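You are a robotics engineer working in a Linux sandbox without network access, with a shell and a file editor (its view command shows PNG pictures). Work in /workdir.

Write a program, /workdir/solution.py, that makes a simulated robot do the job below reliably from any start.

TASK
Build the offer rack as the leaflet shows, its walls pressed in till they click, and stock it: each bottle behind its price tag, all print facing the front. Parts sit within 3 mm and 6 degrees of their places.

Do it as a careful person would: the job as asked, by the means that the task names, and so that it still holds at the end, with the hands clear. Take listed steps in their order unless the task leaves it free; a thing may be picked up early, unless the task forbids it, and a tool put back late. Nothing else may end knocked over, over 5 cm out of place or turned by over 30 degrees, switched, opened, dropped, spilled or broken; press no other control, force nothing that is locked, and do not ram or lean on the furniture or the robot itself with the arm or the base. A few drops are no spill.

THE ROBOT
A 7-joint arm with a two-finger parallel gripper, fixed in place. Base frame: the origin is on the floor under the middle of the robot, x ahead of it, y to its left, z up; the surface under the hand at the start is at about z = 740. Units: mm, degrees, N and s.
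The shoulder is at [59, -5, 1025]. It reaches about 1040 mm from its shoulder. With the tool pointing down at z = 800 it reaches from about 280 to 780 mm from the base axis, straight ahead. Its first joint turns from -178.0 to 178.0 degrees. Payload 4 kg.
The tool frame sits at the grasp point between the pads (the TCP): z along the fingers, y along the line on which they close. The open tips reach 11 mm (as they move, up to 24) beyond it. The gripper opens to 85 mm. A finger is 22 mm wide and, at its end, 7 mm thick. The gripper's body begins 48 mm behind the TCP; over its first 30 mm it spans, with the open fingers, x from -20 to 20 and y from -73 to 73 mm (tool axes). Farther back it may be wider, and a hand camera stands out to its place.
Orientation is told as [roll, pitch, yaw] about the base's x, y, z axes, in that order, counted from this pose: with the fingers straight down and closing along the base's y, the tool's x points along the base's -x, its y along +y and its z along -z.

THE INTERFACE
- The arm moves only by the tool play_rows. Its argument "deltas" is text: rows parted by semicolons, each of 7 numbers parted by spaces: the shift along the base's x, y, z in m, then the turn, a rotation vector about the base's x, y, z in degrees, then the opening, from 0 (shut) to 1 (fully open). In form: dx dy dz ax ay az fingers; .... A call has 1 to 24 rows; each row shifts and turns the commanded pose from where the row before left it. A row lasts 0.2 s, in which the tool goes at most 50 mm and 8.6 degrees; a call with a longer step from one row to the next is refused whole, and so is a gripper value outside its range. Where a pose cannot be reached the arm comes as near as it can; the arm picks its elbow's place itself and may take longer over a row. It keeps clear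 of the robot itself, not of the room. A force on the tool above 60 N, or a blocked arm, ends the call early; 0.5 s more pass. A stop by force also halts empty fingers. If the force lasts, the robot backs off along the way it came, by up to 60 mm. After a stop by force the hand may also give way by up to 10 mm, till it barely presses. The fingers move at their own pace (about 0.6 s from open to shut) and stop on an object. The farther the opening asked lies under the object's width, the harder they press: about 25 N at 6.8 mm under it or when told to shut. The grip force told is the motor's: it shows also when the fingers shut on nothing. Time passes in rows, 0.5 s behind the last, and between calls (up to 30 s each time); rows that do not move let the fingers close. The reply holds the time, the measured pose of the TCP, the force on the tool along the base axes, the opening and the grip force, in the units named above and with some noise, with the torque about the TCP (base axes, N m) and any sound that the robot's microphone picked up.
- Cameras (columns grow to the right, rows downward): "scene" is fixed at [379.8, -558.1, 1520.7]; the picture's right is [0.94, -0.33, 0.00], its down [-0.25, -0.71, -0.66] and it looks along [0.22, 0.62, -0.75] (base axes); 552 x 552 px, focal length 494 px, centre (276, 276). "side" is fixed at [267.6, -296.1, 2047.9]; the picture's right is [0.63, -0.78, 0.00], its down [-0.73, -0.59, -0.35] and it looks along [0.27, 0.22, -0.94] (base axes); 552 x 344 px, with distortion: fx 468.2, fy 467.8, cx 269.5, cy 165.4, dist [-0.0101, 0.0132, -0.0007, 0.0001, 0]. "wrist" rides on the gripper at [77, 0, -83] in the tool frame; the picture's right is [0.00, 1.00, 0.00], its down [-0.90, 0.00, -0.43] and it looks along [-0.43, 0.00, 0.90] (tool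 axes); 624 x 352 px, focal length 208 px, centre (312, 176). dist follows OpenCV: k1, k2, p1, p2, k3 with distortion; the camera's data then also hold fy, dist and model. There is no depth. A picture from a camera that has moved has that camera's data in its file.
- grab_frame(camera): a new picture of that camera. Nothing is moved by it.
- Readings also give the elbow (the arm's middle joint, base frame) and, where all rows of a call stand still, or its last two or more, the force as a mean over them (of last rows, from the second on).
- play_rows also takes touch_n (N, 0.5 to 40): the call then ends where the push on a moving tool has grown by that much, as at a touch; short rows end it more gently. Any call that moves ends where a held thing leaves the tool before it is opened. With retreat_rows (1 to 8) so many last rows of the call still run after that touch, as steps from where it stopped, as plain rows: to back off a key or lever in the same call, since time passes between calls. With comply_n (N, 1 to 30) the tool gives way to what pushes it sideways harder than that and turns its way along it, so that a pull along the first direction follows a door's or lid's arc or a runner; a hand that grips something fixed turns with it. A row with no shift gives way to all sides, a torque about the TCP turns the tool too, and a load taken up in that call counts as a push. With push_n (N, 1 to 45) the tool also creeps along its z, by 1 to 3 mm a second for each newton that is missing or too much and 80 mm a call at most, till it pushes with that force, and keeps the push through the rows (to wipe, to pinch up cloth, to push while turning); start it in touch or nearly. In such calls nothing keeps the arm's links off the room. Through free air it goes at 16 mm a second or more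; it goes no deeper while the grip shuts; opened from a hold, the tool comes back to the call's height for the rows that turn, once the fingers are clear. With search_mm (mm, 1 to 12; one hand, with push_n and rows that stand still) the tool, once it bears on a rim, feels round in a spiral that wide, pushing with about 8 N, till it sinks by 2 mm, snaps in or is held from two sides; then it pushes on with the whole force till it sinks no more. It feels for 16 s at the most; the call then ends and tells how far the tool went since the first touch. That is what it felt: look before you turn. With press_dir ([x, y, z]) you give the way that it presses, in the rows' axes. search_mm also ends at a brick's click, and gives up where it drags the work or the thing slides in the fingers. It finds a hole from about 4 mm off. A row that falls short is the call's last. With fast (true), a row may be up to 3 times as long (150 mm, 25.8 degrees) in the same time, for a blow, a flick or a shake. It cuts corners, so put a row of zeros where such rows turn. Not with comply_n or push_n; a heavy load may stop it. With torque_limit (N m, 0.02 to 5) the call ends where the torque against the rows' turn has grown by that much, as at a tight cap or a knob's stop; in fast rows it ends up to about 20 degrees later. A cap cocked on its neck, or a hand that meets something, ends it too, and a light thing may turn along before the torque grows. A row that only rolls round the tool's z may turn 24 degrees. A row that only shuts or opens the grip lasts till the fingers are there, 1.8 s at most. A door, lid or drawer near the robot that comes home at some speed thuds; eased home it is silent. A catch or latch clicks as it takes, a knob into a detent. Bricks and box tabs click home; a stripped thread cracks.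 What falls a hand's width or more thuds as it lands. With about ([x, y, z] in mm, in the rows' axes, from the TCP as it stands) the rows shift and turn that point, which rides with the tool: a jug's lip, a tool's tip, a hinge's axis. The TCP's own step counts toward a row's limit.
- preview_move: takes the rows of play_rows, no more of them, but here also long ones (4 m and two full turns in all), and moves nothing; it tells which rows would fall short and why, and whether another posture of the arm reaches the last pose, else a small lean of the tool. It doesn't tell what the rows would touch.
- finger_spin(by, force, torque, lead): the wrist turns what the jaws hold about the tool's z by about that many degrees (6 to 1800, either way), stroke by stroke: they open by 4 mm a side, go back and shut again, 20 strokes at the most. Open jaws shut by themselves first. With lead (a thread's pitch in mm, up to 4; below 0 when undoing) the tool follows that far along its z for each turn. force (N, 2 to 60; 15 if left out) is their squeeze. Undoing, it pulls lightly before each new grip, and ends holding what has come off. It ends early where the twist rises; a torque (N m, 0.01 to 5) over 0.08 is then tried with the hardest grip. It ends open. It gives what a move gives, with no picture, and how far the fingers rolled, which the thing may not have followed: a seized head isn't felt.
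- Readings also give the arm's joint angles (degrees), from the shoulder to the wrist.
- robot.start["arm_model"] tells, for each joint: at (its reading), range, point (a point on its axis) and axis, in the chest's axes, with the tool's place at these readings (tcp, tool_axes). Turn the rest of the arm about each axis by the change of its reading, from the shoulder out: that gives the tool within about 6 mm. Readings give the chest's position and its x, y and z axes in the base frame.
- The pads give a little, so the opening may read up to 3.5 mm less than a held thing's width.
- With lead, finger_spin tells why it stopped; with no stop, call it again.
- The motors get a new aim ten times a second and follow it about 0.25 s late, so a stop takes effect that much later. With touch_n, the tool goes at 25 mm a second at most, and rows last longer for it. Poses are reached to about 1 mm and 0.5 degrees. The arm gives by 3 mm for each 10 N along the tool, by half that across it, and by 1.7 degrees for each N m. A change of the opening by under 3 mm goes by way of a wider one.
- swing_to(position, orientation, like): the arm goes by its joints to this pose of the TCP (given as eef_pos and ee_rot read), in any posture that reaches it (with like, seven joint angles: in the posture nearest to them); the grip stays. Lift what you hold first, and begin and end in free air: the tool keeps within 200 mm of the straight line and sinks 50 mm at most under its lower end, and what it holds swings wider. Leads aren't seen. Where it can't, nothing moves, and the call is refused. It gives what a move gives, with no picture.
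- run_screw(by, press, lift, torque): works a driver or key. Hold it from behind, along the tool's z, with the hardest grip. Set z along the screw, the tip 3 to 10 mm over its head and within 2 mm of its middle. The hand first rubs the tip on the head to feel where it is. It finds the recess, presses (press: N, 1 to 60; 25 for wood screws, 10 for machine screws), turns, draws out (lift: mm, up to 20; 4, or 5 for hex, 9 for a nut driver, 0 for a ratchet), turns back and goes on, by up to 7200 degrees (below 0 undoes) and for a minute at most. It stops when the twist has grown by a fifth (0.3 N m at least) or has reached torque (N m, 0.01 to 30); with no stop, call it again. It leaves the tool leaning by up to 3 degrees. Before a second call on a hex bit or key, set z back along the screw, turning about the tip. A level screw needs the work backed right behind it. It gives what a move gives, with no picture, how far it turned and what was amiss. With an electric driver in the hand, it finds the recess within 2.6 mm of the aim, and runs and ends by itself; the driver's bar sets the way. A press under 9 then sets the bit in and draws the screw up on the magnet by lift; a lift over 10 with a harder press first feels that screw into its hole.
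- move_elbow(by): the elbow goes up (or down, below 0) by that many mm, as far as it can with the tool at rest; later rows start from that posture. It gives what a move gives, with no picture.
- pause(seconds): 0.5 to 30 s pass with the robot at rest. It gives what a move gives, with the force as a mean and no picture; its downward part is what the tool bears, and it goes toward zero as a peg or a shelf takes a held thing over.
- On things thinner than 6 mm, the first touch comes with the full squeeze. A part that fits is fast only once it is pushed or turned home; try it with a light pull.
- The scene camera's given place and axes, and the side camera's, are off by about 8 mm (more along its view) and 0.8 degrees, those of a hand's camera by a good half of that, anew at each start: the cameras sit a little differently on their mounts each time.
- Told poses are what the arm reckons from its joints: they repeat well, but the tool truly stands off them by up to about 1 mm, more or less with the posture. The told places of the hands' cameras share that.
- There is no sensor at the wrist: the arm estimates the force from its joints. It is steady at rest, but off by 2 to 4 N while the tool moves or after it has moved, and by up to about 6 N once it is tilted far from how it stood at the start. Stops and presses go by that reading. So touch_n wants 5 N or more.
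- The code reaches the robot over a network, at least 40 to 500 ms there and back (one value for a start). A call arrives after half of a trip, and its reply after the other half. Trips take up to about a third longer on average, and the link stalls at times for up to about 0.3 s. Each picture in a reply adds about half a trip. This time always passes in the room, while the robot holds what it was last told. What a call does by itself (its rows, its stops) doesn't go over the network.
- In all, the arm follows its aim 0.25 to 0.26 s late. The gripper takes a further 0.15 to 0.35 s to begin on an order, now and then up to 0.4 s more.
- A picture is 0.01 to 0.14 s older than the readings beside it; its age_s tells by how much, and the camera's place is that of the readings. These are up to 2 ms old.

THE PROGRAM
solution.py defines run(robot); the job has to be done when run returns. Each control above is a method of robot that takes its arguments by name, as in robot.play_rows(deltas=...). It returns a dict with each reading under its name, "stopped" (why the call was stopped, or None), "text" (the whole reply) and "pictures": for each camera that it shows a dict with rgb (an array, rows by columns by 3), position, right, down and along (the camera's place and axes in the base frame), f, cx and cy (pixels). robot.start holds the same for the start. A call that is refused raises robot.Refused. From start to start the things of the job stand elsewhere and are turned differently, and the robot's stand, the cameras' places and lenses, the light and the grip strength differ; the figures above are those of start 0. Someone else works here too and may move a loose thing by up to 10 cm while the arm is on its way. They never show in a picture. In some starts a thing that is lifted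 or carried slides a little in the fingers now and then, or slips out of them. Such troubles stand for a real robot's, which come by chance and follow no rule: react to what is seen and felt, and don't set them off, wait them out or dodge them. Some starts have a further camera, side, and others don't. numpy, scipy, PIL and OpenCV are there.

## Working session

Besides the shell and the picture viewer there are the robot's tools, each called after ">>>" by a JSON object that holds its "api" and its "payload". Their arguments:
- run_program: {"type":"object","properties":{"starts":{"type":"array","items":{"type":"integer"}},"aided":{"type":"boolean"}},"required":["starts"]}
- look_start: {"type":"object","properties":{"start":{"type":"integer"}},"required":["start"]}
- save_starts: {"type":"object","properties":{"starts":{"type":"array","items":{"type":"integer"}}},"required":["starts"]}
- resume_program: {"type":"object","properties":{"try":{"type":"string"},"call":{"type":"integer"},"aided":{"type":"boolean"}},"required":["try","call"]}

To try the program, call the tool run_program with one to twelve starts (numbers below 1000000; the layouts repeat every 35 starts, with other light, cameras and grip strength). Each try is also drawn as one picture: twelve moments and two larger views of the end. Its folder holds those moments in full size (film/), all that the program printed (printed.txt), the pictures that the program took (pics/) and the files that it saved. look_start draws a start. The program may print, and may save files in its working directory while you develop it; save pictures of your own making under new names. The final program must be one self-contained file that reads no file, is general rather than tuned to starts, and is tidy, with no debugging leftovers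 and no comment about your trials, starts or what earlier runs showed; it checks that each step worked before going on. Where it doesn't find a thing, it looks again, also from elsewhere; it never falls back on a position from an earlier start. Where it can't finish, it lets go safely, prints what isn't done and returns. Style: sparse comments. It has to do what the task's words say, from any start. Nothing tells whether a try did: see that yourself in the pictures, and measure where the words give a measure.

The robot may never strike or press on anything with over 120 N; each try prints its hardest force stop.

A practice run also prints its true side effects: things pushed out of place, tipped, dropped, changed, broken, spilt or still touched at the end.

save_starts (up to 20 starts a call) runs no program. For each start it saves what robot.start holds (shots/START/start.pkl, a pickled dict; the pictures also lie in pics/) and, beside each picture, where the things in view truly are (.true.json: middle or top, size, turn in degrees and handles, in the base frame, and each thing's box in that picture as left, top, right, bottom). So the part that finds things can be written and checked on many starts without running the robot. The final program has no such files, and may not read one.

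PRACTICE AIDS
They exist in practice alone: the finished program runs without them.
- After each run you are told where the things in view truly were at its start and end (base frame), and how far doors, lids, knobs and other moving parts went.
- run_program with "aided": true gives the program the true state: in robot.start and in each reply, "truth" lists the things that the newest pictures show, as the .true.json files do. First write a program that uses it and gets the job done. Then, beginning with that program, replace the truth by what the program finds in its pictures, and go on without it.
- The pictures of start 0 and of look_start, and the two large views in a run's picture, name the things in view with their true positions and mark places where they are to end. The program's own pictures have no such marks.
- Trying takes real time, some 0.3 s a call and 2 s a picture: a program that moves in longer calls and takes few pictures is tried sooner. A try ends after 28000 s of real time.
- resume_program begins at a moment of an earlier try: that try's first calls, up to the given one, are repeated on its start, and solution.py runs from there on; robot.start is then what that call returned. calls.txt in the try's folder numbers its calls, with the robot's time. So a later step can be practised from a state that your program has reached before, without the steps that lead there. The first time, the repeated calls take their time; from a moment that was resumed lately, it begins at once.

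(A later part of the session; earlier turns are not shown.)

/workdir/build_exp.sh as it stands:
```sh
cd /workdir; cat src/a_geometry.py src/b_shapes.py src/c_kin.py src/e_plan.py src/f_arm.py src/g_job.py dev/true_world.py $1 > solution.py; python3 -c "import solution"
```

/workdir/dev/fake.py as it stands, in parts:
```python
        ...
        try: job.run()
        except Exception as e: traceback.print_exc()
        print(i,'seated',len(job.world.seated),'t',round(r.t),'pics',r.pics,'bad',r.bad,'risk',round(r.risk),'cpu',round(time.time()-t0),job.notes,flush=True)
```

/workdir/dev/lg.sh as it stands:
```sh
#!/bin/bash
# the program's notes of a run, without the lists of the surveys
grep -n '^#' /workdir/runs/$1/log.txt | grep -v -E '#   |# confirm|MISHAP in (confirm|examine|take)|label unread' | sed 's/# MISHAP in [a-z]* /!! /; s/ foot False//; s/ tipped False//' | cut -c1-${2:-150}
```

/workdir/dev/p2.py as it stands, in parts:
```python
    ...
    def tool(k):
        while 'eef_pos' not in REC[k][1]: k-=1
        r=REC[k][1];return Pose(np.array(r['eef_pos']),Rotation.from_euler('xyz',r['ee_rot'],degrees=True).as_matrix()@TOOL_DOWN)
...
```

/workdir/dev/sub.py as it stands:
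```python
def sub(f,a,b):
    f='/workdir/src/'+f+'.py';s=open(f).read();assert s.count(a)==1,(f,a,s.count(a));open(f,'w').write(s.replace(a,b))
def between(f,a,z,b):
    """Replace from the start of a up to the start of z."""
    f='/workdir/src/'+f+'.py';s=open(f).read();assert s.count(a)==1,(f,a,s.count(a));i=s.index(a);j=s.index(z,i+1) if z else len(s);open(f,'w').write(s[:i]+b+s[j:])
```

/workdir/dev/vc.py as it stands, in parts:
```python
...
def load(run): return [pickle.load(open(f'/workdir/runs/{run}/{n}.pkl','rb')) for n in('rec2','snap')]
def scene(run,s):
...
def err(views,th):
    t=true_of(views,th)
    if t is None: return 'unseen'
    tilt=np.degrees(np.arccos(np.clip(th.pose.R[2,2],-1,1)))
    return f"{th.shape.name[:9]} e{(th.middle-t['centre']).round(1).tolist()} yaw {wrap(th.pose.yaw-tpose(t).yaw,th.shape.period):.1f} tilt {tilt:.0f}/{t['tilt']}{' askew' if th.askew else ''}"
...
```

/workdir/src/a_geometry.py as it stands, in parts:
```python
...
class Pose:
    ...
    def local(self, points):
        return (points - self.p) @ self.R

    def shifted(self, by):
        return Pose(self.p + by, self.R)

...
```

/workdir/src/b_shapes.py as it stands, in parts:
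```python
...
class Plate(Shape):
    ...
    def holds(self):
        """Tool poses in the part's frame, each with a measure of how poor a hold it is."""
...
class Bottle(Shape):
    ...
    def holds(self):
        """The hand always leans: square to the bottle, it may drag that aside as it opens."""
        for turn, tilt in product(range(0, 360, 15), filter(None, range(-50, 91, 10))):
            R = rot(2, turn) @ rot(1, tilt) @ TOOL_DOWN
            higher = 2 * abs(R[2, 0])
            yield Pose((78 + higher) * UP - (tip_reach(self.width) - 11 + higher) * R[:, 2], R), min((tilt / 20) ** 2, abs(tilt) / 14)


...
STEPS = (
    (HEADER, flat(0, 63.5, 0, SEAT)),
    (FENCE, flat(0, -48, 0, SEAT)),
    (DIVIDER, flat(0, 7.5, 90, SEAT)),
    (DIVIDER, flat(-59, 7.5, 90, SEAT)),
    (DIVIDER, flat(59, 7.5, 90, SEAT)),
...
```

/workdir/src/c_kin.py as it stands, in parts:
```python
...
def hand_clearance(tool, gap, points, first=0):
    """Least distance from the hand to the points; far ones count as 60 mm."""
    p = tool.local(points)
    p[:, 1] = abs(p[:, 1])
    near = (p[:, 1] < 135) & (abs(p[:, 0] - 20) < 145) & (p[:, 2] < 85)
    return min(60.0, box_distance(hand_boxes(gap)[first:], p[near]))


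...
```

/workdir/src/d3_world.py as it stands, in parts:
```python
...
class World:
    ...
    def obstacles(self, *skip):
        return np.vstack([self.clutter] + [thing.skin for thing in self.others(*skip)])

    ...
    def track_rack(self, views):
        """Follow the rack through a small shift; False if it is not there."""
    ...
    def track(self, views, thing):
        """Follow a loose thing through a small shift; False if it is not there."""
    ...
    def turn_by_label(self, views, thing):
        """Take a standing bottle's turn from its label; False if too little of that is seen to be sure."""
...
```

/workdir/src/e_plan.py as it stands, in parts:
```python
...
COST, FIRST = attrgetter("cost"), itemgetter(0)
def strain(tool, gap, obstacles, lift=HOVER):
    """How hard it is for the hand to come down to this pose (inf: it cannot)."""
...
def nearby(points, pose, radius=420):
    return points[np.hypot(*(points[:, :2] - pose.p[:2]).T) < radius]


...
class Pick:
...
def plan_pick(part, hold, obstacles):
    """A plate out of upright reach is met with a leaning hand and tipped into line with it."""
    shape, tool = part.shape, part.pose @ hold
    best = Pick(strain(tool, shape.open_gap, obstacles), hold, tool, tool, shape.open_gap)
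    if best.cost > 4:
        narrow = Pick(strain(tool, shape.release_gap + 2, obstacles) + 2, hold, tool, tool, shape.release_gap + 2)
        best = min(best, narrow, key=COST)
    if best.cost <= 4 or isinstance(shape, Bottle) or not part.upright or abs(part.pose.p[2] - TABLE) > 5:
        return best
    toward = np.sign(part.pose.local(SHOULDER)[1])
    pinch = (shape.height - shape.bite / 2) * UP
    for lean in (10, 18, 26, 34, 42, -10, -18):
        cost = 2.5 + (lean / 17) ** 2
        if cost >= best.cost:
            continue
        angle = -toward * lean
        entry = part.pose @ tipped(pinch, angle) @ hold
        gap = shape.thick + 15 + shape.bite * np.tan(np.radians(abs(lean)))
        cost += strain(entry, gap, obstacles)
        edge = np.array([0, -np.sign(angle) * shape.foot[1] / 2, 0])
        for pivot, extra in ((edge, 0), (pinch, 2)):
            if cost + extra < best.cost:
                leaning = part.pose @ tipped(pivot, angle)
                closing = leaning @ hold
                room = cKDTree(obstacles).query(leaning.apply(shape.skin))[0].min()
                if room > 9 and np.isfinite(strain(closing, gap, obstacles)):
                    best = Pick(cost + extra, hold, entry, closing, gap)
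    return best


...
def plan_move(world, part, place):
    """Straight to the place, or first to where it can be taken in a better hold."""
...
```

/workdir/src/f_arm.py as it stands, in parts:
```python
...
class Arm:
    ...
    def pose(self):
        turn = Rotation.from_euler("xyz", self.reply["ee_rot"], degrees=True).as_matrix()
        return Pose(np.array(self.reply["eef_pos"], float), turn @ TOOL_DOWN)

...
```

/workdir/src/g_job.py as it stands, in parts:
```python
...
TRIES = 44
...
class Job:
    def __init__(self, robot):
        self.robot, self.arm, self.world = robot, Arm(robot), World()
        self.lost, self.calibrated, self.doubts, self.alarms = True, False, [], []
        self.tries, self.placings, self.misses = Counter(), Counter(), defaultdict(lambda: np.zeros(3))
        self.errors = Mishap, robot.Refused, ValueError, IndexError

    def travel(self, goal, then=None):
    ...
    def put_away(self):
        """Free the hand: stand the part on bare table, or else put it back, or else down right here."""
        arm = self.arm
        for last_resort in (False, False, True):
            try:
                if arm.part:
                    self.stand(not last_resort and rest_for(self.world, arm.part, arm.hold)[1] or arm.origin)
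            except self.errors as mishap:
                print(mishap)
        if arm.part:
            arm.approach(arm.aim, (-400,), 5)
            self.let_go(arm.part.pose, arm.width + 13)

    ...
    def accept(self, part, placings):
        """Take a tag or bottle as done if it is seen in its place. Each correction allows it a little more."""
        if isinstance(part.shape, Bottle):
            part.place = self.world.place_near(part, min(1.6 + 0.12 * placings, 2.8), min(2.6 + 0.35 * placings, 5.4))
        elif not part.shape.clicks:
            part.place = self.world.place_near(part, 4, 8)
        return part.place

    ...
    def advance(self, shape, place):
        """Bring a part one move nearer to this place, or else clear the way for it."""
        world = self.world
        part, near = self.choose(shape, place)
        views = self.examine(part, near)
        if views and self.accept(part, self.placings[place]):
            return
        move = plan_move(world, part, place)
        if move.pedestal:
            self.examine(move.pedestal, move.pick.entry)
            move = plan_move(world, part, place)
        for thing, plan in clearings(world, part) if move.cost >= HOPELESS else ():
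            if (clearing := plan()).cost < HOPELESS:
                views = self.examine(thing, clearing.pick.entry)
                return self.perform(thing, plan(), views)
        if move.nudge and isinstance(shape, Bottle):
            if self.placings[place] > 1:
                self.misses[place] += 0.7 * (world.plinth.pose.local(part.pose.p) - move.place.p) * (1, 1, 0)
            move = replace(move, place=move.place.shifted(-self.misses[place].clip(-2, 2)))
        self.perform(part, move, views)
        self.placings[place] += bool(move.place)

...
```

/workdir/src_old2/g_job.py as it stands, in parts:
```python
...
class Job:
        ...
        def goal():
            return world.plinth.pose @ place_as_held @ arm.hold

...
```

>>> {"api": "run_program", "payload": {"starts": [175,179,182,188,194,196,199,204], "aided": true}}

```text
start 175: the program ran to its end; ended at 1047 s after 443 calls; force stops 0; side effects: none; picture: runs/020_start175/film.png
truly, at the start (base frame, mm): rack plinth middle [504.0, 32.0, 751.0], turned -100.0 degrees; brown price tag middle [475.0, -294.0, 758.0], turned -92.0 degrees; small iron bottle middle [536.0, -152.0, 782.0], turned -85.0 degrees; small iron bottle middle [732.0, -123.0, 782.0], turned -99.0 degrees; purple price tag middle [445.0, -139.0, 758.0], turned -102.0 degrees; small lutein bottle middle [607.0, -264.0, 782.0], turned -117.0 degrees; small lutein bottle middle [623.0, -190.0, 782.0], turned 179.0 degrees; grey divider middle [508.0, 182.0, 768.0], turned -88.0 degrees; grey divider middle [523.0, 255.0, 768.0], turned -67.0 degrees; grey divider middle [601.0, 365.0, 768.0], turned -91.0 degrees; blue front fence middle [654.0, 200.0, 762.0], turned -99.0 degrees; red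 header board middle [762.0, 233.0, 834.0], turned -75.0 degrees
truly, at the end (base frame, mm): rack plinth middle [504.0, 33.0, 751.0], turned -100.0 degrees; brown price tag middle [441.0, 73.0, 770.0], turned -100.0 degrees; small iron bottle middle [490.0, 65.0, 805.0], turned -99.0 degrees; small iron bottle middle [543.0, 57.0, 805.0], turned -99.0 degrees; purple price tag middle [431.0, 15.0, 770.0], turned -100.0 degrees; small lutein bottle middle [480.0, 7.0, 805.0], turned -99.0 degrees; small lutein bottle middle [532.0, -2.0, 805.0], turned -99.0 degrees; grey divider middle [521.0, 89.0, 780.0], turned 80.0 degrees; grey divider middle [511.0, 31.0, 780.0], turned 80.0 degrees; grey divider middle [501.0, -27.0, 780.0], turned -100.0 degrees; blue front fence middle [457.0, 41.0, 774.0], turned 80.0 degrees; red header board middle [566.0, 22.0, 846.0], turned -100.0 degrees
the lutein bottle is not where it was
The rack is built and stocked.
offs 1.1/0 1.0/0 1.1/1 0.7/1 1.0/1 0.7/1 walls 1.0 real 1108 cpu 109 pics 89

start 179: the program ran to its end; ended at 745 s after 343 calls; force stops 0; side effects: none; picture: runs/020_start179/film.png
truly, at the start (base frame, mm): rack plinth middle [577.0, 318.0, 751.0], turned 110.0 degrees; brown price tag middle [419.0, 17.0, 758.0], turned -85.0 degrees; small iron bottle middle [461.0, 163.0, 782.0], turned -95.0 degrees; small iron bottle middle [688.0, 159.0, 782.0], turned -113.0 degrees; purple price tag middle [395.0, 234.0, 758.0], turned -140.0 degrees; small lutein bottle middle [475.0, 87.0, 782.0], turned 16.0 degrees; small lutein bottle middle [583.0, 107.0, 782.0], turned -129.0 degrees; grey divider middle [397.0, 451.0, 768.0], turned -111.0 degrees; grey divider middle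 [399.0, 557.0, 768.0], turned -87.0 degrees; grey divider middle [436.0, 626.0, 768.0], turned -67.0 degrees; blue front fence middle [576.0, 466.0, 762.0], turned -16.0 degrees; red header board middle [540.0, 591.0, 834.0], turned -67.0 degrees
truly, at the end (base frame, mm): rack plinth middle [576.0, 317.0, 751.0], turned 110.0 degrees; brown price tag middle [651.0, 313.0, 770.0], turned 111.0 degrees; small iron bottle middle [604.0, 296.0, 805.0], turned 111.0 degrees; small iron bottle middle [554.0, 277.0, 805.0], turned 112.0 degrees; purple price tag middle [630.0, 368.0, 770.0], turned 110.0 degrees; small lutein bottle middle [532.0, 331.0, 805.0], turned 111.0 degrees; small lutein bottle middle [583.0, 107.0, 782.0], turned -129.0 degrees; grey divider middle [569.0, 315.0, 780.0], turned 110.0 degrees; grey divider middle [589.0, 259.0, 780.0], turned 110.0 degrees; grey divider middle [548.0, 370.0, 780.0], turned 110.0 degrees; blue front fence middle [621.0, 334.0, 774.0], turned -70.0 degrees; red header board middle [517.0, 295.0, 846.0], turned 110.0 degrees; leaflet middle [849.0, 249.0, 873.0], turned -86.0 degrees; long post middle [569.0, -140.0, 809.0], turned -90.0 degrees; round offer sign middle [664.0, -140.0, 762.0], turned -90.0 degrees; short post middle [484.0, -140.0, 784.0], turned -90.0 degrees
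ERR AttributeError("'NoneType' object has no attribute 'shifted'") ['run', 'run', 'complete', 'w', 'advance']
offs 0.1/1 1.0/0 0.8/2 0.7/1 2.5/1 56.1/1 walls 0.8 real 795 cpu 99 pics 64

start 182: the program ran to its end; ended at 1333 s after 561 calls; force stops 0; side effects: none; picture: runs/020_start182/film.png
truly, at the start (base frame, mm): rack plinth middle [629.0, 279.0, 751.0], turned 144.0 degrees; brown price tag middle [396.0, 4.0, 758.0], turned -102.0 degrees; small iron bottle middle [529.0, 110.0, 782.0], turned -90.0 degrees; small iron bottle middle [624.0, -19.0, 782.0], turned 101.0 degrees; purple price tag middle [472.0, 66.0, 758.0], turned -74.0 degrees; small lutein bottle middle [497.0, -15.0, 782.0], turned -24.0 degrees; small lutein bottle middle [679.0, 105.0, 782.0], turned -62.0 degrees; grey divider middle [438.0, 340.0, 768.0], turned -110.0 degrees; grey divider middle [563.0, 462.0, 768.0], turned -111.0 degrees; grey divider middle [444.0, 547.0, 768.0], turned -113.0 degrees; blue front fence middle [679.0, 626.0, 762.0], turned -9.0 degrees; red header board middle [659.0, 526.0, 834.0], turned -82.0 degrees; short post middle [534.0, -190.0, 784.0], turned -90.0 degrees; long post middle [619.0, -190.0, 809.0], turned -90.0 degrees; brass bearing middle [444.0, -190.0, 745.0], turned 90.0 degrees; orange turntable middle [479.0, -325.0, 759.0], turned -90.0 degrees
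truly, at the end (base frame, mm): rack plinth middle [591.0, 263.0, 751.0], turned 143.0 degrees; brown price tag middle [656.0, 301.0, 770.0], turned 143.0 degrees; small iron bottle middle [627.0, 261.0, 805.0], turned 143.0 degrees; small iron bottle middle [594.0, 218.0, 805.0], turned 144.0 degrees; purple price tag middle [609.0, 336.0, 770.0], turned 143.0 degrees; small lutein bottle middle [579.0, 297.0, 805.0], turned 144.0 degrees; small lutein bottle middle [547.0, 253.0, 805.0], turned 144.0 degrees; grey divider middle [539.0, 292.0, 780.0], turned 143.0 degrees; grey divider middle [587.0, 257.0, 780.0], turned 143.0 degrees; grey divider middle [634.0, 221.0, 780.0], turned -37.0 degrees; blue front fence middle [620.0, 301.0, 774.0], turned -37.0 degrees; red header board middle [553.0, 212.0, 846.0], turned 143.0 degrees; short post middle [534.0, -190.0, 784.0], turned -90.0 degrees
the header board did not go into its place
the divider slipped out of the fingers
The rack is built and stocked.
offs 0.5/0 0.1/0 0.6/1 0.9/0 0.6/1 0.9/1 walls 0.6 real 1401 cpu 168 pics 112

start 188: the program ran to its end; ended at 876 s after 390 calls; force stops 0; side effects: none; picture: runs/020_start188/film.png
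truly, at the start (base frame, mm): rack plinth middle [516.0, 255.0, 751.0], turned -119.0 degrees; brown price tag middle [364.0, -30.0, 758.0], turned 174.0 degrees; small iron bottle middle [400.0, 92.0, 782.0], turned -15.0 degrees; small iron bottle middle [578.0, -84.0, 782.0], turned -66.0 degrees; purple price tag middle [325.0, 58.0, 758.0], turned -81.0 degrees; small lutein bottle middle [490.0, -39.0, 782.0], turned -91.0 degrees; small lutein bottle middle [583.0, 71.0, 782.0], turned 93.0 degrees; grey divider middle [337.0, 397.0, 768.0], turned -102.0 degrees; grey divider middle [424.0, 459.0, 768.0], turned -77.0 degrees; grey divider middle [461.0, 395.0, 768.0], turned -88.0 degrees; blue front fence middle [460.0, 553.0, 762.0], turned 56.0 degrees; red header board middle [562.0, 492.0, 834.0], turned -59.0 degrees
truly, at the end (base frame, mm): rack plinth middle [513.0, 256.0, 751.0], turned -119.0 degrees; brown price tag middle [467.0, 316.0, 770.0], turned -119.0 degrees; small iron bottle middle [557.0, 266.0, 805.0], turned -117.0 degrees; small iron bottle middle [510.0, 290.0, 805.0], turned -119.0 degrees; purple price tag middle [438.0, 264.0, 770.0], turned -118.0 degrees; small lutein bottle middle [529.0, 214.0, 805.0], turned -119.0 degrees; small lutein bottle middle [482.0, 240.0, 805.0], turned -118.0 degrees; grey divider middle [520.0, 253.0, 780.0], turned -118.0 degrees; grey divider middle [548.0, 305.0, 780.0], turned 62.0 degrees; grey divider middle [491.0, 201.0, 780.0], turned -119.0 degrees; blue front fence middle [471.0, 279.0, 774.0], turned 61.0 degrees; red header board middle [568.0, 226.0, 846.0], turned -119.0 degrees; leaflet middle [786.0, 153.0, 873.0], turned -99.0 degrees
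The rack is built and stocked.
offs 0.7/0 0.3/1 1.2/2 1.4/0 0.7/0 0.7/1 walls 1.0 real 911 cpu 94 pics 79

start 194: the program ran to its end; ended at 1015 s after 433 calls; force stops 0; side effects: none; picture: runs/020_start194/film.png
truly, at the start (base frame, mm): rack plinth middle [712.0, 218.0, 751.0], turned -168.0 degrees; brown price tag middle [494.0, -18.0, 758.0], turned -106.0 degrees; small iron bottle middle [473.0, 150.0, 782.0], turned 66.0 degrees; small iron bottle middle [688.0, -76.0, 782.0], turned 14.0 degrees; purple price tag middle [496.0, 71.0, 758.0], turned -44.0 degrees; small lutein bottle middle [599.0, 48.0, 782.0], turned -123.0 degrees; small lutein bottle middle [707.0, 53.0, 782.0], turned -93.0 degrees; grey divider middle [502.0, 257.0, 768.0], turned -79.0 degrees; grey divider middle [621.0, 357.0, 768.0], turned -94.0 degrees; grey divider middle [498.0, 496.0, 768.0], turned -64.0 degrees; blue front fence middle [683.0, 497.0, 762.0], turned 87.0 degrees; red header board middle [771.0, 459.0, 834.0], turned -123.0 degrees
truly, at the end (base frame, mm): rack plinth middle [670.0, 205.0, 751.0], turned -168.0 degrees; brown price tag middle [684.0, 278.0, 770.0], turned -168.0 degrees; small iron bottle middle [706.0, 178.0, 805.0], turned -168.0 degrees; small iron bottle middle [695.0, 230.0, 805.0], turned -169.0 degrees; purple price tag middle [627.0, 267.0, 770.0], turned -168.0 degrees; small lutein bottle middle [638.0, 218.0, 805.0], turned -169.0 degrees; small lutein bottle middle [648.0, 166.0, 805.0], turned -168.0 degrees; grey divider middle [671.0, 197.0, 780.0], turned 12.0 degrees; grey divider middle [613.0, 185.0, 780.0], turned -168.0 degrees; grey divider middle [729.0, 209.0, 780.0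], turned -168.0 degrees; blue front fence middle [660.0, 252.0, 774.0], turned 12.0 degrees; red header board middle [682.0, 143.0, 846.0], turned -168.0 degrees
The rack is built and stocked.
offs 0.9/0 0.5/0 0.8/0 0.6/-1 1.1/0 1.0/-1 walls 1.2 real 1041 cpu 105 pics 81

start 196: the program ran to its end; ended at 1027 s after 458 calls; force stops 0; side effects: none; picture: runs/020_start196/film.png
truly, at the start (base frame, mm): rack plinth middle [497.0, 224.0, 751.0], turned -13.0 degrees; brown price tag middle [462.0, -41.0, 758.0], turned -104.0 degrees; small iron bottle middle [663.0, 176.0, 782.0], turned -153.0 degrees; small iron bottle middle [748.0, 43.0, 782.0], turned 15.0 degrees; purple price tag middle [421.0, 25.0, 758.0], turned -88.0 degrees; small lutein bottle middle [536.0, 9.0, 782.0], turned -87.0 degrees; small lutein bottle middle [609.0, 77.0, 782.0], turned -90.0 degrees; grey divider middle [484.0, 405.0, 768.0], turned -81.0 degrees; grey divider middle [480.0, 357.0, 768.0], turned -94.0 degrees; grey divider middle [483.0, 471.0, 768.0], turned -113.0 degrees; blue front fence middle [656.0, 316.0, 762.0], turned 91.0 degrees; red header board middle [705.0, 367.0, 834.0], turned -97.0 degrees; short post middle [534.0, -240.0, 784.0], turned -90.0 degrees; brass bearing middle [444.0, -240.0, 745.0], turned 90.0 degrees; long post middle [619.0, -240.0, 809.0], turned -90.0 degrees
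truly, at the end (base frame, mm): rack plinth middle [497.0, 224.0, 751.0], turned -13.0 degrees; brown price tag middle [453.0, 163.0, 770.0], turned -13.0 degrees; small iron bottle middle [476.0, 264.0, 805.0], turned -12.0 degrees; small iron bottle middle [463.0, 211.0, 805.0], turned -13.0 degrees; purple price tag middle [511.0, 150.0, 770.0], turned -12.0 degrees; small lutein bottle middle [536.0, 9.0, 782.0], turned -87.0 degrees; small lutein bottle middle [532.0, 252.0, 805.0], turned -11.0 degrees; grey divider middle [499.0, 231.0, 780.0], turned 167.0 degrees; grey divider middle [556.0, 218.0, 780.0], turned 167.0 degrees; grey divider middle [441.0, 244.0, 780.0], turned 167.0 degrees; blue front fence middle [487.0, 177.0, 774.0], turned -13.0 degrees; red header board middle [511.0, 285.0, 846.0], turned -13.0 degrees; leaflet middle [936.0, 267.0, 873.0], turned -96.0 degrees
the divider slipped out of the fingers
ERR AttributeError("'NoneType' object has no attribute 'shifted'") ['run', 'run', 'complete', 'w', 'advance']
offs 0.4/0 0.8/1 0.6/1 1.2/0 1.9/2 54.7/2 walls 0.9 real 1145 cpu 138 pics 79

start 199: the program ran to its end; ended at 1079 s after 407 calls; force stops 0; side effects: none; picture: runs/020_start199/film.png
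truly, at the start (base frame, mm): rack plinth middle [559.0, 349.0, 751.0], turned 21.0 degrees; brown price tag middle [479.0, 24.0, 758.0], turned -61.0 degrees; small iron bottle middle [516.0, 159.0, 782.0], turned -69.0 degrees; small iron bottle middle [765.0, 185.0, 782.0], turned -40.0 degrees; purple price tag middle [582.0, 185.0, 758.0], turned -84.0 degrees; small lutein bottle middle [560.0, 40.0, 782.0], turned -99.0 degrees; small lutein bottle middle [659.0, 141.0, 782.0], turned -100.0 degrees; grey divider middle [431.0, 484.0, 768.0], turned -93.0 degrees; grey divider middle [474.0, 527.0, 768.0], turned -91.0 degrees; grey divider middle [431.0, 582.0, 768.0], turned -92.0 degrees; blue front fence middle [739.0, 600.0, 762.0], turned 174.0 degrees; red header board middle [727.0, 500.0, 834.0], turned -70.0 degrees
truly, at the end (base frame, mm): rack plinth middle [559.0, 349.0, 751.0], turned 21.0 degrees; brown price tag middle [556.0, 274.0, 770.0], turned 21.0 degrees; small iron bottle middle [539.0, 322.0, 805.0], turned 21.0 degrees; small iron bottle middle [520.0, 371.0, 805.0], turned 21.0 degrees; purple price tag middle [611.0, 295.0, 770.0], turned 20.0 degrees; small lutein bottle middle [594.0, 343.0, 805.0], turned 21.0 degrees; small lutein bottle middle [575.0, 393.0, 805.0], turned 21.0 degrees; grey divider middle [501.0, 336.0, 780.0], turned 21.0 degrees; grey divider middle [612.0, 377.0, 780.0], turned 21.0 degrees; grey divider middle [557.0, 356.0, 780.0], turned 21.0 degrees; blue front fence middle [576.0, 305.0, 774.0], turned -159.0 degrees; red header board middle [537.0, 408.0, 846.0], turned 21.0 degrees; short post middle [534.0, -140.0, 784.0], turned -90.0 degrees; brass bearing middle [444.0, -140.0, 745.0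], turned 90.0 degrees; long post middle [619.0, -140.0, 809.0], turned -90.0 degrees
The rack is built and stocked.
offs 0.3/0 0.3/-1 1.1/0 1.9/0 1.6/0 1.8/0 walls 1.2 real 1084 cpu 100 pics 79

start 204: the program ran to its end; ended at 1688 s after 692 calls; force stops 0; side effects: none; picture: runs/020_start204/film.png
truly, at the start (base frame, mm): rack plinth middle [597.0, 269.0, 751.0], turned 73.0 degrees; brown price tag middle [394.0, -8.0, 758.0], turned -119.0 degrees; small iron bottle middle [441.0, 230.0, 782.0], turned -53.0 degrees; small iron bottle middle [647.0, 26.0, 782.0], turned -138.0 degrees; purple price tag middle [440.0, 95.0, 758.0], turned -102.0 degrees; small lutein bottle middle [545.0, 19.0, 782.0], turned -91.0 degrees; small lutein bottle middle [539.0, 116.0, 782.0], turned -85.0 degrees; grey divider middle [475.0, 423.0, 768.0], turned -70.0 degrees; grey divider middle [459.0, 484.0, 768.0], turned -103.0 degrees; grey divider middle [406.0, 566.0, 768.0], turned -114.0 degrees; blue front fence middle [407.0, 326.0, 762.0], turned -145.0 degrees; red header board middle [625.0, 512.0, 834.0], turned -95.0 degrees
truly, at the end (base frame, mm): rack plinth middle [589.0, 268.0, 751.0], turned 74.0 degrees; brown price tag middle [648.0, 221.0, 770.0], turned 74.0 degrees; small iron bottle middle [600.0, 234.0, 805.0], turned 73.0 degrees; small iron bottle middle [547.0, 249.0, 805.0], turned 74.0 degrees; purple price tag middle [663.0, 278.0, 770.0], turned 74.0 degrees; small lutein bottle middle [545.0, 19.0, 782.0], turned -91.0 degrees; small lutein bottle middle [566.0, 304.0, 805.0], turned 75.0 degrees; grey divider middle [597.0, 327.0, 780.0], turned 74.0 degrees; grey divider middle [566.0,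 213.0, 780.0], turned -105.0 degrees; grey divider middle [581.0, 270.0, 780.0], turned 74.0 degrees; blue front fence middle [635.0, 255.0, 774.0], turned -106.0 degrees; red header board middle [528.0, 285.0, 846.0], turned 75.0 degrees; leaflet middle [852.0, 184.0, 873.0], turned -92.0 degrees
the divider did not go into its place
the divider slipped out of the fingers
the divider did not go into its place
the divider did not go into its place
the divider did not go into its place
the lutein price tag slipped out of the fingers
ERR AttributeError("'NoneType' object has no attribute 'shifted'") ['run', 'run', 'complete', 'w', 'advance']
offs 0.7/0 1.0/0 0.9/0 0.7/-1 2.8/1 51.5/1 walls 1.1 real 1761 cpu 171 pics 131
```

```bash
cd /workdir && for s in 179 196 204; do dev/lg.sh 020_start$s | tail -8; done; cat > /tmp/t6.py <<'E'
exec(open('/workdir/dev/vc.py').read())
for run in ('020_start179','020_start196','020_start204'):
    s=[s for s in load(run)[1] if s['kind']=='confirm'][-1]
    w,views,th,held=scene(run,s)
    w.track_rack(views);w.track(views,th);w.turn_by_label(views,th)
    place=STEPS[9][1];print(run,err(views,th),w.plinth.pose.local(th.pose.p)-place.p)
    ob=w.obstacles(th);goal=w.plinth.pose@place
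    a,g=nearby(ob,th.pose),nearby(ob,goal)
    rows=[]
    for hold,cost in holds(th.shape):
        c1=strain(goal@hold,th.shape.release_gap,g,th.shape.lift)
        if np.isfinite(c1):
            t=th.pose@hold
            rows.append((cost+c1,round(hold.lean),round(hand_clearance(goal@hold,47,g),1),round(hand_clearance(t,49,a),1),round(hand_clearance(t,49,a,2),1),plan_pick(th,hold,a).cost))
    print(len(rows),*sorted(rows)[:6],sep='\n')
    print(plan_move(w,th,place).cost)
E
OMP_NUM_THREADS=1 python3 /tmp/t6.py; diff src_old7/e_plan.py src/e_plan.py | head -120
```

```text
381:# took iron bottle lean 10 cost 0.0 gap 60
402:# examined 2 iron bottle at [605, 296, 804] e[0.6, -0.0, -0.5] yaw -2.0 tilt 0/0
403:# ACCEPT 8 1 True off [-0.2, -0.2, 0.0] -1.2 true ([0.2, 0.4, 0.5], 1, 0)
411:# examined 2 lutein bottle at [475, 86, 782] e[0.1, -0.6, 0.5] yaw -0.5 tilt 0/0
421:# took lutein bottle lean 20 cost 0.0 gap 60
441:# examined 2 lutein bottle at [532, 331, 804] e[0.2, -0.1, -0.5] yaw 0.2 tilt 0/0
442:# ACCEPT 9 1 False off [-1.0, 1.7, -0.0] 1.0 true ([-1.3, 2.1, 0.5], 1, 0)
443:# ERROR Traceback (most recent call last):
515:# took iron bottle lean 10 cost 0.0 gap 60
535:# examined 2 iron bottle at [463, 211, 804] e[-0.2, 0.4, -0.5] yaw -0.7 tilt 0/0
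536:# ACCEPT 8 1 True off [-0.9, -0.3, -0.0] -1.0 true ([-0.7, -0.8, 0.5], 0, 0)
545:# examined 2 lutein bottle at [608, 77, 782] e[-0.7, -0.2, 0.5] yaw -0.6 tilt 0/0
557:# took lutein bottle lean 30 cost 0.7 gap 60
578:# examined 2 lutein bottle at [531, 253, 804] e[-0.6, 0.6, -0.5] yaw 0.3 tilt 0/0
579:# ACCEPT 9 1 False off [-1.5, 1.5, 0.0] 1.9 true ([-1.7, 0.7, 0.5], 2, 0)
580:# ERROR Traceback (most recent call last):
854:# took iron bottle lean 10 cost 0.0 gap 60
866:# examined 2 iron bottle at [601, 234, 804] e[1.4, 0.2, -0.5] yaw 0.8 tilt 0/0
867:# ACCEPT 8 2 True off [-0.3, -0.2, -0.0] -0.6 true ([-0.2, -0.4, 0.5], -1, 0)
877:# examined 2 lutein bottle at [540, 115, 782] e[1.1, -0.9, 0.5] yaw -0.1 tilt 0/0
889:# took lutein bottle lean 20 cost 0.4 gap 60
909:# examined 2 lutein bottle at [567, 304, 804] e[0.9, -0.3, -0.5] yaw 0.8 tilt 0/0
910:# ACCEPT 9 1 False off [-1.2, -2.5, -0.0] 1.4 true ([-1.2, -2.5, 0.5], 1, 0)
911:# ERROR Traceback (most recent call last):
020_start179 lutein bo e[0.2, -0.1, -0.5] yaw 0.2 tilt 0/0 [-1.01  1.69 -0.  ]
6
(np.float64(7.829031882209642), 20, np.float64(3.0), np.float64(1.0), np.float64(11.1), inf)
(np.float64(9.133572009144999), 20, np.float64(3.0), np.float64(1.0), np.float64(10.1), inf)
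(np.float64(10.253777025210837), 20, np.float64(1.6), np.float64(0.0), np.float64(9.7), inf)
(np.float64(11.031212300508596), 20, np.float64(1.6), np.float64(0.1), np.float64(5.0), inf)
(np.float64(11.031212300508596), 20, np.float64(1.6), np.float64(0.1), np.float64(5.0), inf)
(np.float64(18.579670434680907), 20, np.float64(1.6), np.float64(0.0), np.float64(8.9), inf)
inf
020_start196 lutein bo e[-0.6, 0.6, -0.5] yaw 0.2 tilt 0/0 [-1.52  1.47 -0.  ]
12
(np.float64(5.005048991993539), 30, np.float64(2.0), np.float64(0.0), np.float64(19.9), inf)
(np.float64(5.005048991993539), 30, np.float64(2.0), np.float64(0.0), np.float64(19.9), inf)
(np.float64(6.5341541489955475), 20, np.float64(2.0), np.float64(0.0), np.float64(11.0), inf)
(np.float64(7.079189670761969), 20, np.float64(2.0), np.float64(0.0), np.float64(10.1), inf)
(np.float64(7.844649185944526), 40, np.float64(2.0), np.float64(0.0), np.float64(13.4), inf)
(np.float64(7.844649185944526), 40, np.float64(2.0), np.float64(0.0), np.float64(13.4), inf)
inf
020_start204 lutein bo e[0.9, -0.3, -0.5] yaw 0.8 tilt 0/0 [-1.23 -2.5  -0.  ]
8
(np.float64(5.923185101873453), 20, np.float64(2.9), np.float64(0.6), np.float64(12.8), inf)
(np.float64(6.468220623639509), 20, np.float64(2.9), np.float64(0.6), np.float64(11.5), inf)
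(np.float64(7.266306434341457), 30, np.float64(1.7), np.float64(0.3), np.float64(17.7), inf)
(np.float64(7.266306434341457), 30, np.float64(1.7), np.float64(0.3), np.float64(17.7), inf)
(np.float64(9.045476822602073), 20, np.float64(1.5), np.float64(0.4), np.float64(11.0), inf)
(np.float64(9.601497006436903), 20, np.float64(1.5), np.float64(0.4), np.float64(10.6), inf)
inf
4a5
> SAG = 14.0
88,89c89,90
< def best_move(shape, part, goals, at_start, at_goal):
<     """The cheapest direct move; with no part or no goals, only the other end counts."""
---
> def best_move(shape, part, goals, at_start, at_goal, shunned=()):
>     """The cheapest direct move that is unlike the shunned ones; with no part, only the goal's end counts."""
91c92
<     for hold, cost in holds(shape):
---
>     for (hold, cost), goal in product(holds(shape), goals):
94,101c95,99
<         goal = None
<         if goals:
<             strains = [strain(goal @ hold, shape.release_gap, at_goal, shape.lift) for goal in goals]
<             cost, goal = cost + min(strains), goals[np.argmin(strains)]
<         if cost < best.cost:
<             pick = plan_pick(part, hold, at_start) if part else Pick(0, hold)
<             if cost + pick.cost < best.cost:
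<                 best = Move(cost + pick.cost, pick, goal)
---
>         if not any(goal is move.goal and hold.near(move.pick.hold, np.inf, 35) for move in shunned):
>             cost += strain(goal @ hold, shape.release_gap, at_goal, shape.lift)
>             if cost < best.cost:
>                 pick = plan_pick(part, hold, at_start) if part else Pick(0, hold)
>                 best = min(best, Move(cost + pick.cost, pick, goal), key=COST)
104a103,130
> def waiting_pose(world, shape, goal):
>     """Where the hand arrives over the rack: a bottle a little before its place, clear of the header board."""
>     front = -world.plinth.pose.R[:, 1] * (shape.lift > HOVER)
>     poses = [goal.raised(shape.lift).shifted(distance * front) for distance in (22, 14, 7, 0)]
>     return next((pose for pose in poses if posture(goal, pose)[0] < posture(goal)[0] + 6), poses[-1])
> 
> 
> def low_move(world, part, goals, at_start, at_goal):
>     """The easiest direct move, or one nearly as easy if only that lets the part be carried low."""
>     moves = []
>     for _ in range(6):
>         moves.append(move := best_move(part.shape, part, goals, at_start, at_goal, moves))
>         if move.cost >= moves[0].cost + 4:
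>             break
>         start, goal = move.pick.closing, move.goal @ move.pick.hold
>         lifted, waiting = start.raised(HOVER), waiting_pose(world, part.shape, goal)
>         route = Route(world, part.shape.width, part, move.pick.hold)
>         if route.carry(lifted, posture(lifted, start)[1][0], waiting, posture(waiting, goal)[1][0]):
>             return move
>     return moves[0]
> 
> 
> def failures(world, part, tool):
>     """How often a pose like this one has failed to move the part."""
>     return sum(np.linalg.norm(middle - part.middle) < 12 and backed(tool, 25).near(backed(other, 25), 15, 360)
>                for middle, other in world.fumbles)
> 
> 
116c142
<     options = [pick for pick in options if np.isfinite(pick.cost)]
---
>     options = [replace(pick, cost=pick.cost + 9 * failures(world, part, pick.entry)) for pick in options if np.isfinite(pick.cost)]
216c242
<     tools = sorted(((cost + strain(tool, 0, near), tool) for tool, cost in presses(part)), key=FIRST)
---
>     tools = sorted(((cost + strain(tool, 0, near) + 6 * failures(world, part, tool), tool) for tool, cost in presses(part)), key=FIRST)
238c264
<         move = best_move(shape, part, goals, at_start, at_goal)
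---
>         move = best_move(shape, part, goals, at_start, at_goal) if almost else low_move(world, part, goals, at_start, at_goal)
381c407
<     """Finds a clear way for the hand and what it holds."""
---
>     """Finds a clear way for the hand and what it holds, with room for that to sag in the fingers."""
383,386c409,421
<     def __init__(self, obstacles, gap, load=None):
<         self.obstacles, self.gap = obstacles, gap
<         self.tree = cKDTree(obstacles)
<         self.load = np.zeros((0, 3)) if load is None else load[::3]
---
>     def __init__(self, world, gap, part=None, hold=None):
>         self.obstacles, self.table, self.gap, self.part = world.obstacles(part), world.table, gap, part
>         self.tree = cKDTree(self.obstacles)
>         self.load = np.zeros((0, 3))
>         if part:
>             skin = part.shape.skin
>             self.load = hold.local(np.vstack([skin, skin[skin[:, 2] < 12] - SAG * UP]))[::3]
> 
>     def danger(self, tool):
>         """How bad it would be to lose the part here: the higher, the farther it goes, and maybe off the table."""
>         height, inland = self.bottom(tool) - TABLE + SAG, self.table.shape.inland(tool.apply(self.load.mean(0)))
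>         spread = 55 + 0.1 * height if isinstance(self.part.shape, Bottle) else 18 + 0.2 * height
>         return height / HOVER + 25 * np.exp(min(-inland / spread, 0.7))
451c486
<     def skim(self, spine, table, awkward):
---
>     def skim(self, spine, awkward):
470,471c505
<             edge = table.inland(pose.apply(self.load.mean(0)))
<             risk = (self.bottom(pose) - TABLE + SAG) / HOVER + np.clip(90 - edge, 0, 120) / 25
---
>             risk = self.danger(pose)
484,485c518,519
<     def carry(self, start, q_start, goal, q_goal, table):
<         """A low way for a held part, with the wrist turning early or late; or None."""
---
>     def carry(self, start, q_start, goal, q_goal):
>         """A low way for the held part, with the wrist turning early or late; or None."""
495c529
<         return min((self.skim(spine, table, awkward) for spine in spines), key=FIRST)[1]
---
>         return min((self.skim(spine, awkward) for spine in spines), key=FIRST)[1]
512c546
<             path = [nearest_posture(out[-1], q_start), nearest_posture(into[-1], q_goal)]
---
>             path = [nearest_posture(out[-1], q_start) if out[1:] else q_start, nearest_posture(into[-1], q_goal)]
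523c557
<             q = nearest_posture(way[-1], like)
---
>             q = nearest_posture(way[-1], like) if way[1:] else like
```

```bash
cd /workdir && python3 - <<'E'
exec(open('/workdir/dev/sub.py').read())
sub('e_plan','''    if best.cost > 4:
        narrow = Pick(strain(tool, shape.release_gap + 2, obstacles) + 2, hold, tool, tool, shape.release_gap + 2)
        best = min(best, narrow, key=COST)
''','''    for aside in (0, -1.2, 1.2, -2.4, 2.4):
        if best.cost > 4 + aside ** 2:
            entry, gap = tool.shifted(aside * tool.R[:, 1]), shape.release_gap + 2
            best = min(best, Pick(strain(entry, gap, obstacles) + 2 + aside ** 2 / 2, hold, entry, entry, gap), key=COST)
''')
sub('g_job','''        move = plan_move(world, part, place)
        if move.pedestal:''','''        move = plan_move(world, part, place)
        if views and not move.pick and self.accept(part, TRIES):
            return
        if move.pedestal:''')
sub('g_job','''        if move.nudge and isinstance(shape, Bottle):''','''        if move.nudge and move.pick and isinstance(shape, Bottle):''')
sub('g_job','''        self.errors = Mishap, robot.Refused, ValueError, IndexError
''','')
s=open('src/g_job.py').read().replace('except self.errors as','except Exception as');open('src/g_job.py','w').write(s)
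E
OMP_NUM_THREADS=1 python3 /tmp/t6.py; dev/lg.sh 020_start204 | sed -n 1,45p
```

```text
020_start179 lutein bo e[0.2, -0.1, -0.5] yaw 0.2 tilt 0/0 [-1.01  1.69 -0.  ]
6
(np.float64(7.829031882209642), 20, np.float64(3.0), np.float64(1.0), np.float64(11.1), np.float64(8.505863173642695))
(np.float64(9.133572009144999), 20, np.float64(3.0), np.float64(1.0), np.float64(10.1), np.float64(9.576388686726704))
(np.float64(10.253777025210837), 20, np.float64(1.6), np.float64(0.0), np.float64(9.7), np.float64(10.050334087733214))
(np.float64(11.031212300508596), 20, np.float64(1.6), np.float64(0.1), np.float64(5.0), np.float64(14.488633296110244))
(np.float64(11.031212300508596), 20, np.float64(1.6), np.float64(0.1), np.float64(5.0), np.float64(14.504612868777869))
(np.float64(18.579670434680907), 20, np.float64(1.6), np.float64(0.0), np.float64(8.9), np.float64(13.131543522403602))
16.334895055852336
020_start196 lutein bo e[-0.6, 0.6, -0.5] yaw 0.2 tilt 0/0 [-1.52  1.47 -0.  ]
12
(np.float64(5.005048991993539), 30, np.float64(2.0), np.float64(0.0), np.float64(19.9), np.float64(7.751077989771743))
(np.float64(5.005048991993539), 30, np.float64(2.0), np.float64(0.0), np.float64(19.9), np.float64(7.751077989771743))
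(np.float64(6.5341541489955475), 20, np.float64(2.0), np.float64(0.0), np.float64(11.0), np.float64(10.868724967548882))
(np.float64(7.079189670761969), 20, np.float64(2.0), np.float64(0.0), np.float64(10.1), np.float64(11.429277529239457))
(np.float64(7.844649185944526), 40, np.float64(2.0), np.float64(0.0), np.float64(13.4), np.float64(9.793089161165536))
(np.float64(7.844649185944526), 40, np.float64(2.0), np.float64(0.0), np.float64(13.4), np.float64(9.793089161165543))
12.756126981765282
020_start204 lutein bo e[0.9, -0.3, -0.5] yaw 0.8 tilt 0/0 [-1.23 -2.5  -0.  ]
8
(np.float64(5.923185101873453), 20, np.float64(2.9), np.float64(0.6), np.float64(12.8), np.float64(7.897966064404839))
(np.float64(6.468220623639509), 20, np.float64(2.9), np.float64(0.6), np.float64(11.5), np.float64(8.524464587085886))
(np.float64(7.266306434341457), 30, np.float64(1.7), np.float64(0.3), np.float64(17.7), np.float64(7.926014267628331))
(np.float64(7.266306434341457), 30, np.float64(1.7), np.float64(0.3), np.float64(17.7), np.float64(7.926014267628334))
(np.float64(9.045476822602073), 20, np.float64(1.5), np.float64(0.4), np.float64(11.0), np.float64(11.497778266214485))
(np.float64(9.601497006436903), 20, np.float64(1.5), np.float64(0.4), np.float64(10.6), np.float64(12.029745585430739))
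13.821151166278291
13:# found 6 missing [] 
36:# found 10 missing [] 
56:# examined 2 header board at [627, 512, 834] e[1.6, -0.0, -0.0] yaw -0.3 tilt 0/0
67:# took header board lean 24 cost 0.0 gap 22
90:# examined 2 front fence at [408, 326, 762] e[0.9, -0.1, 0.0] yaw 0.1 tilt 0/0
102:# took front fence lean 8 cost 0.0 gap 22
124:# examined 2 divider at [407, 566, 768] e[1.4, -0.2, 0.0] yaw 0.5 tilt 0/0
135:# took divider lean 16 cost 0.0 gap 22
156:!! the divider did not go into its place
183:# found 6 missing [] 
203:# examined 2 divider at [454, 332, 768] e[2.3, -0.4, 0.0] yaw 0.5 tilt 0/0
213:# took divider lean 16 cost 0.0 gap 22
235:# examined 2 divider at [460, 484, 768] e[1.3, 0.3, -0.0] yaw 0.5 tilt 0/0
245:# took divider lean 8 cost 0.0 gap 22
248:!! the divider slipped out of the fingers
266:# found 6 missing [] 
283:# examined 2 divider at [477, 423, 768] e[2.0, -0.1, -0.0] yaw 0.3 tilt 0/0
295:# took divider lean 8 cost 0.0 gap 22
314:!! the divider did not go into its place
340:# found 6 missing [] 
357:# examined 2 divider at [505, 496, 768] e[2.0, 0.2, 0.0] yaw 0.4 tilt 0/0
369:# took divider lean 8 cost 0.0 gap 22
390:# examined 2 divider at [454, 321, 768] e[2.1, -0.3, -0.0] yaw 0.3 tilt 0/0
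402:# took divider lean 8 cost 0.0 gap 22
421:!! the divider did not go into its place
447:# found 6 missing [] 
465:# examined 2 divider at [454, 332, 768] e[1.7, -0.9, 0.0] yaw 0.8 tilt 0/0
475:# took divider lean 8 cost 0.0 gap 22
494:!! the divider did not go into its place
519:# found 6 missing [] 
535:# examined 2 divider at [453, 333, 768] e[2.4, 0.4, -0.0] yaw 0.0 tilt 0/0
545:# took divider lean 8 cost 0.6 gap 22
572:# examined 2 iron price tag at [395, -7, 758] e[0.9, 0.6, 0.0] yaw 1.1 tilt 0/0
582:# took iron price tag lean 8 cost 0.0 gap 22
605:# examined 2 iron price tag at [649, 221, 770] e[0.6, 0.0, -0.0] yaw 0.9 tilt 0/0
606:# ACCEPT 5 1 True off [-0.1, 0.0, -0.0] 0.5 true ([-0.6, 0.0, 0.0], -1, 0)
615:# examined 2 lutein price tag at [441, 95, 758] e[1.4, -0.2, 0.0] yaw 0.5 tilt 0/0
625:# took lutein price tag lean 8 cost 1.0 gap 22
629:!! the lutein price tag slipped out of the fingers
646:# found 6 missing [] 
667:# examined 3 lutein price tag at [485, 107, 744] e[1.5, -0.2, -1.1] yaw 0.3 tilt 100/100
674:# examined 2 iron bottle at [442, 230, 782] e[0.9, -0.3, 0.5] yaw -0.7 tilt 0/0
685:# took lutein price tag lean 90 cost 0.2 gap 24 foot True
704:# examined 2 lutein price tag at [430, 223, 843] e[0.5, 0.0, 0.0] yaw -0.4 tilt 0/0
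714:# took lutein price tag lean 8 cost 0.3 gap 22
```

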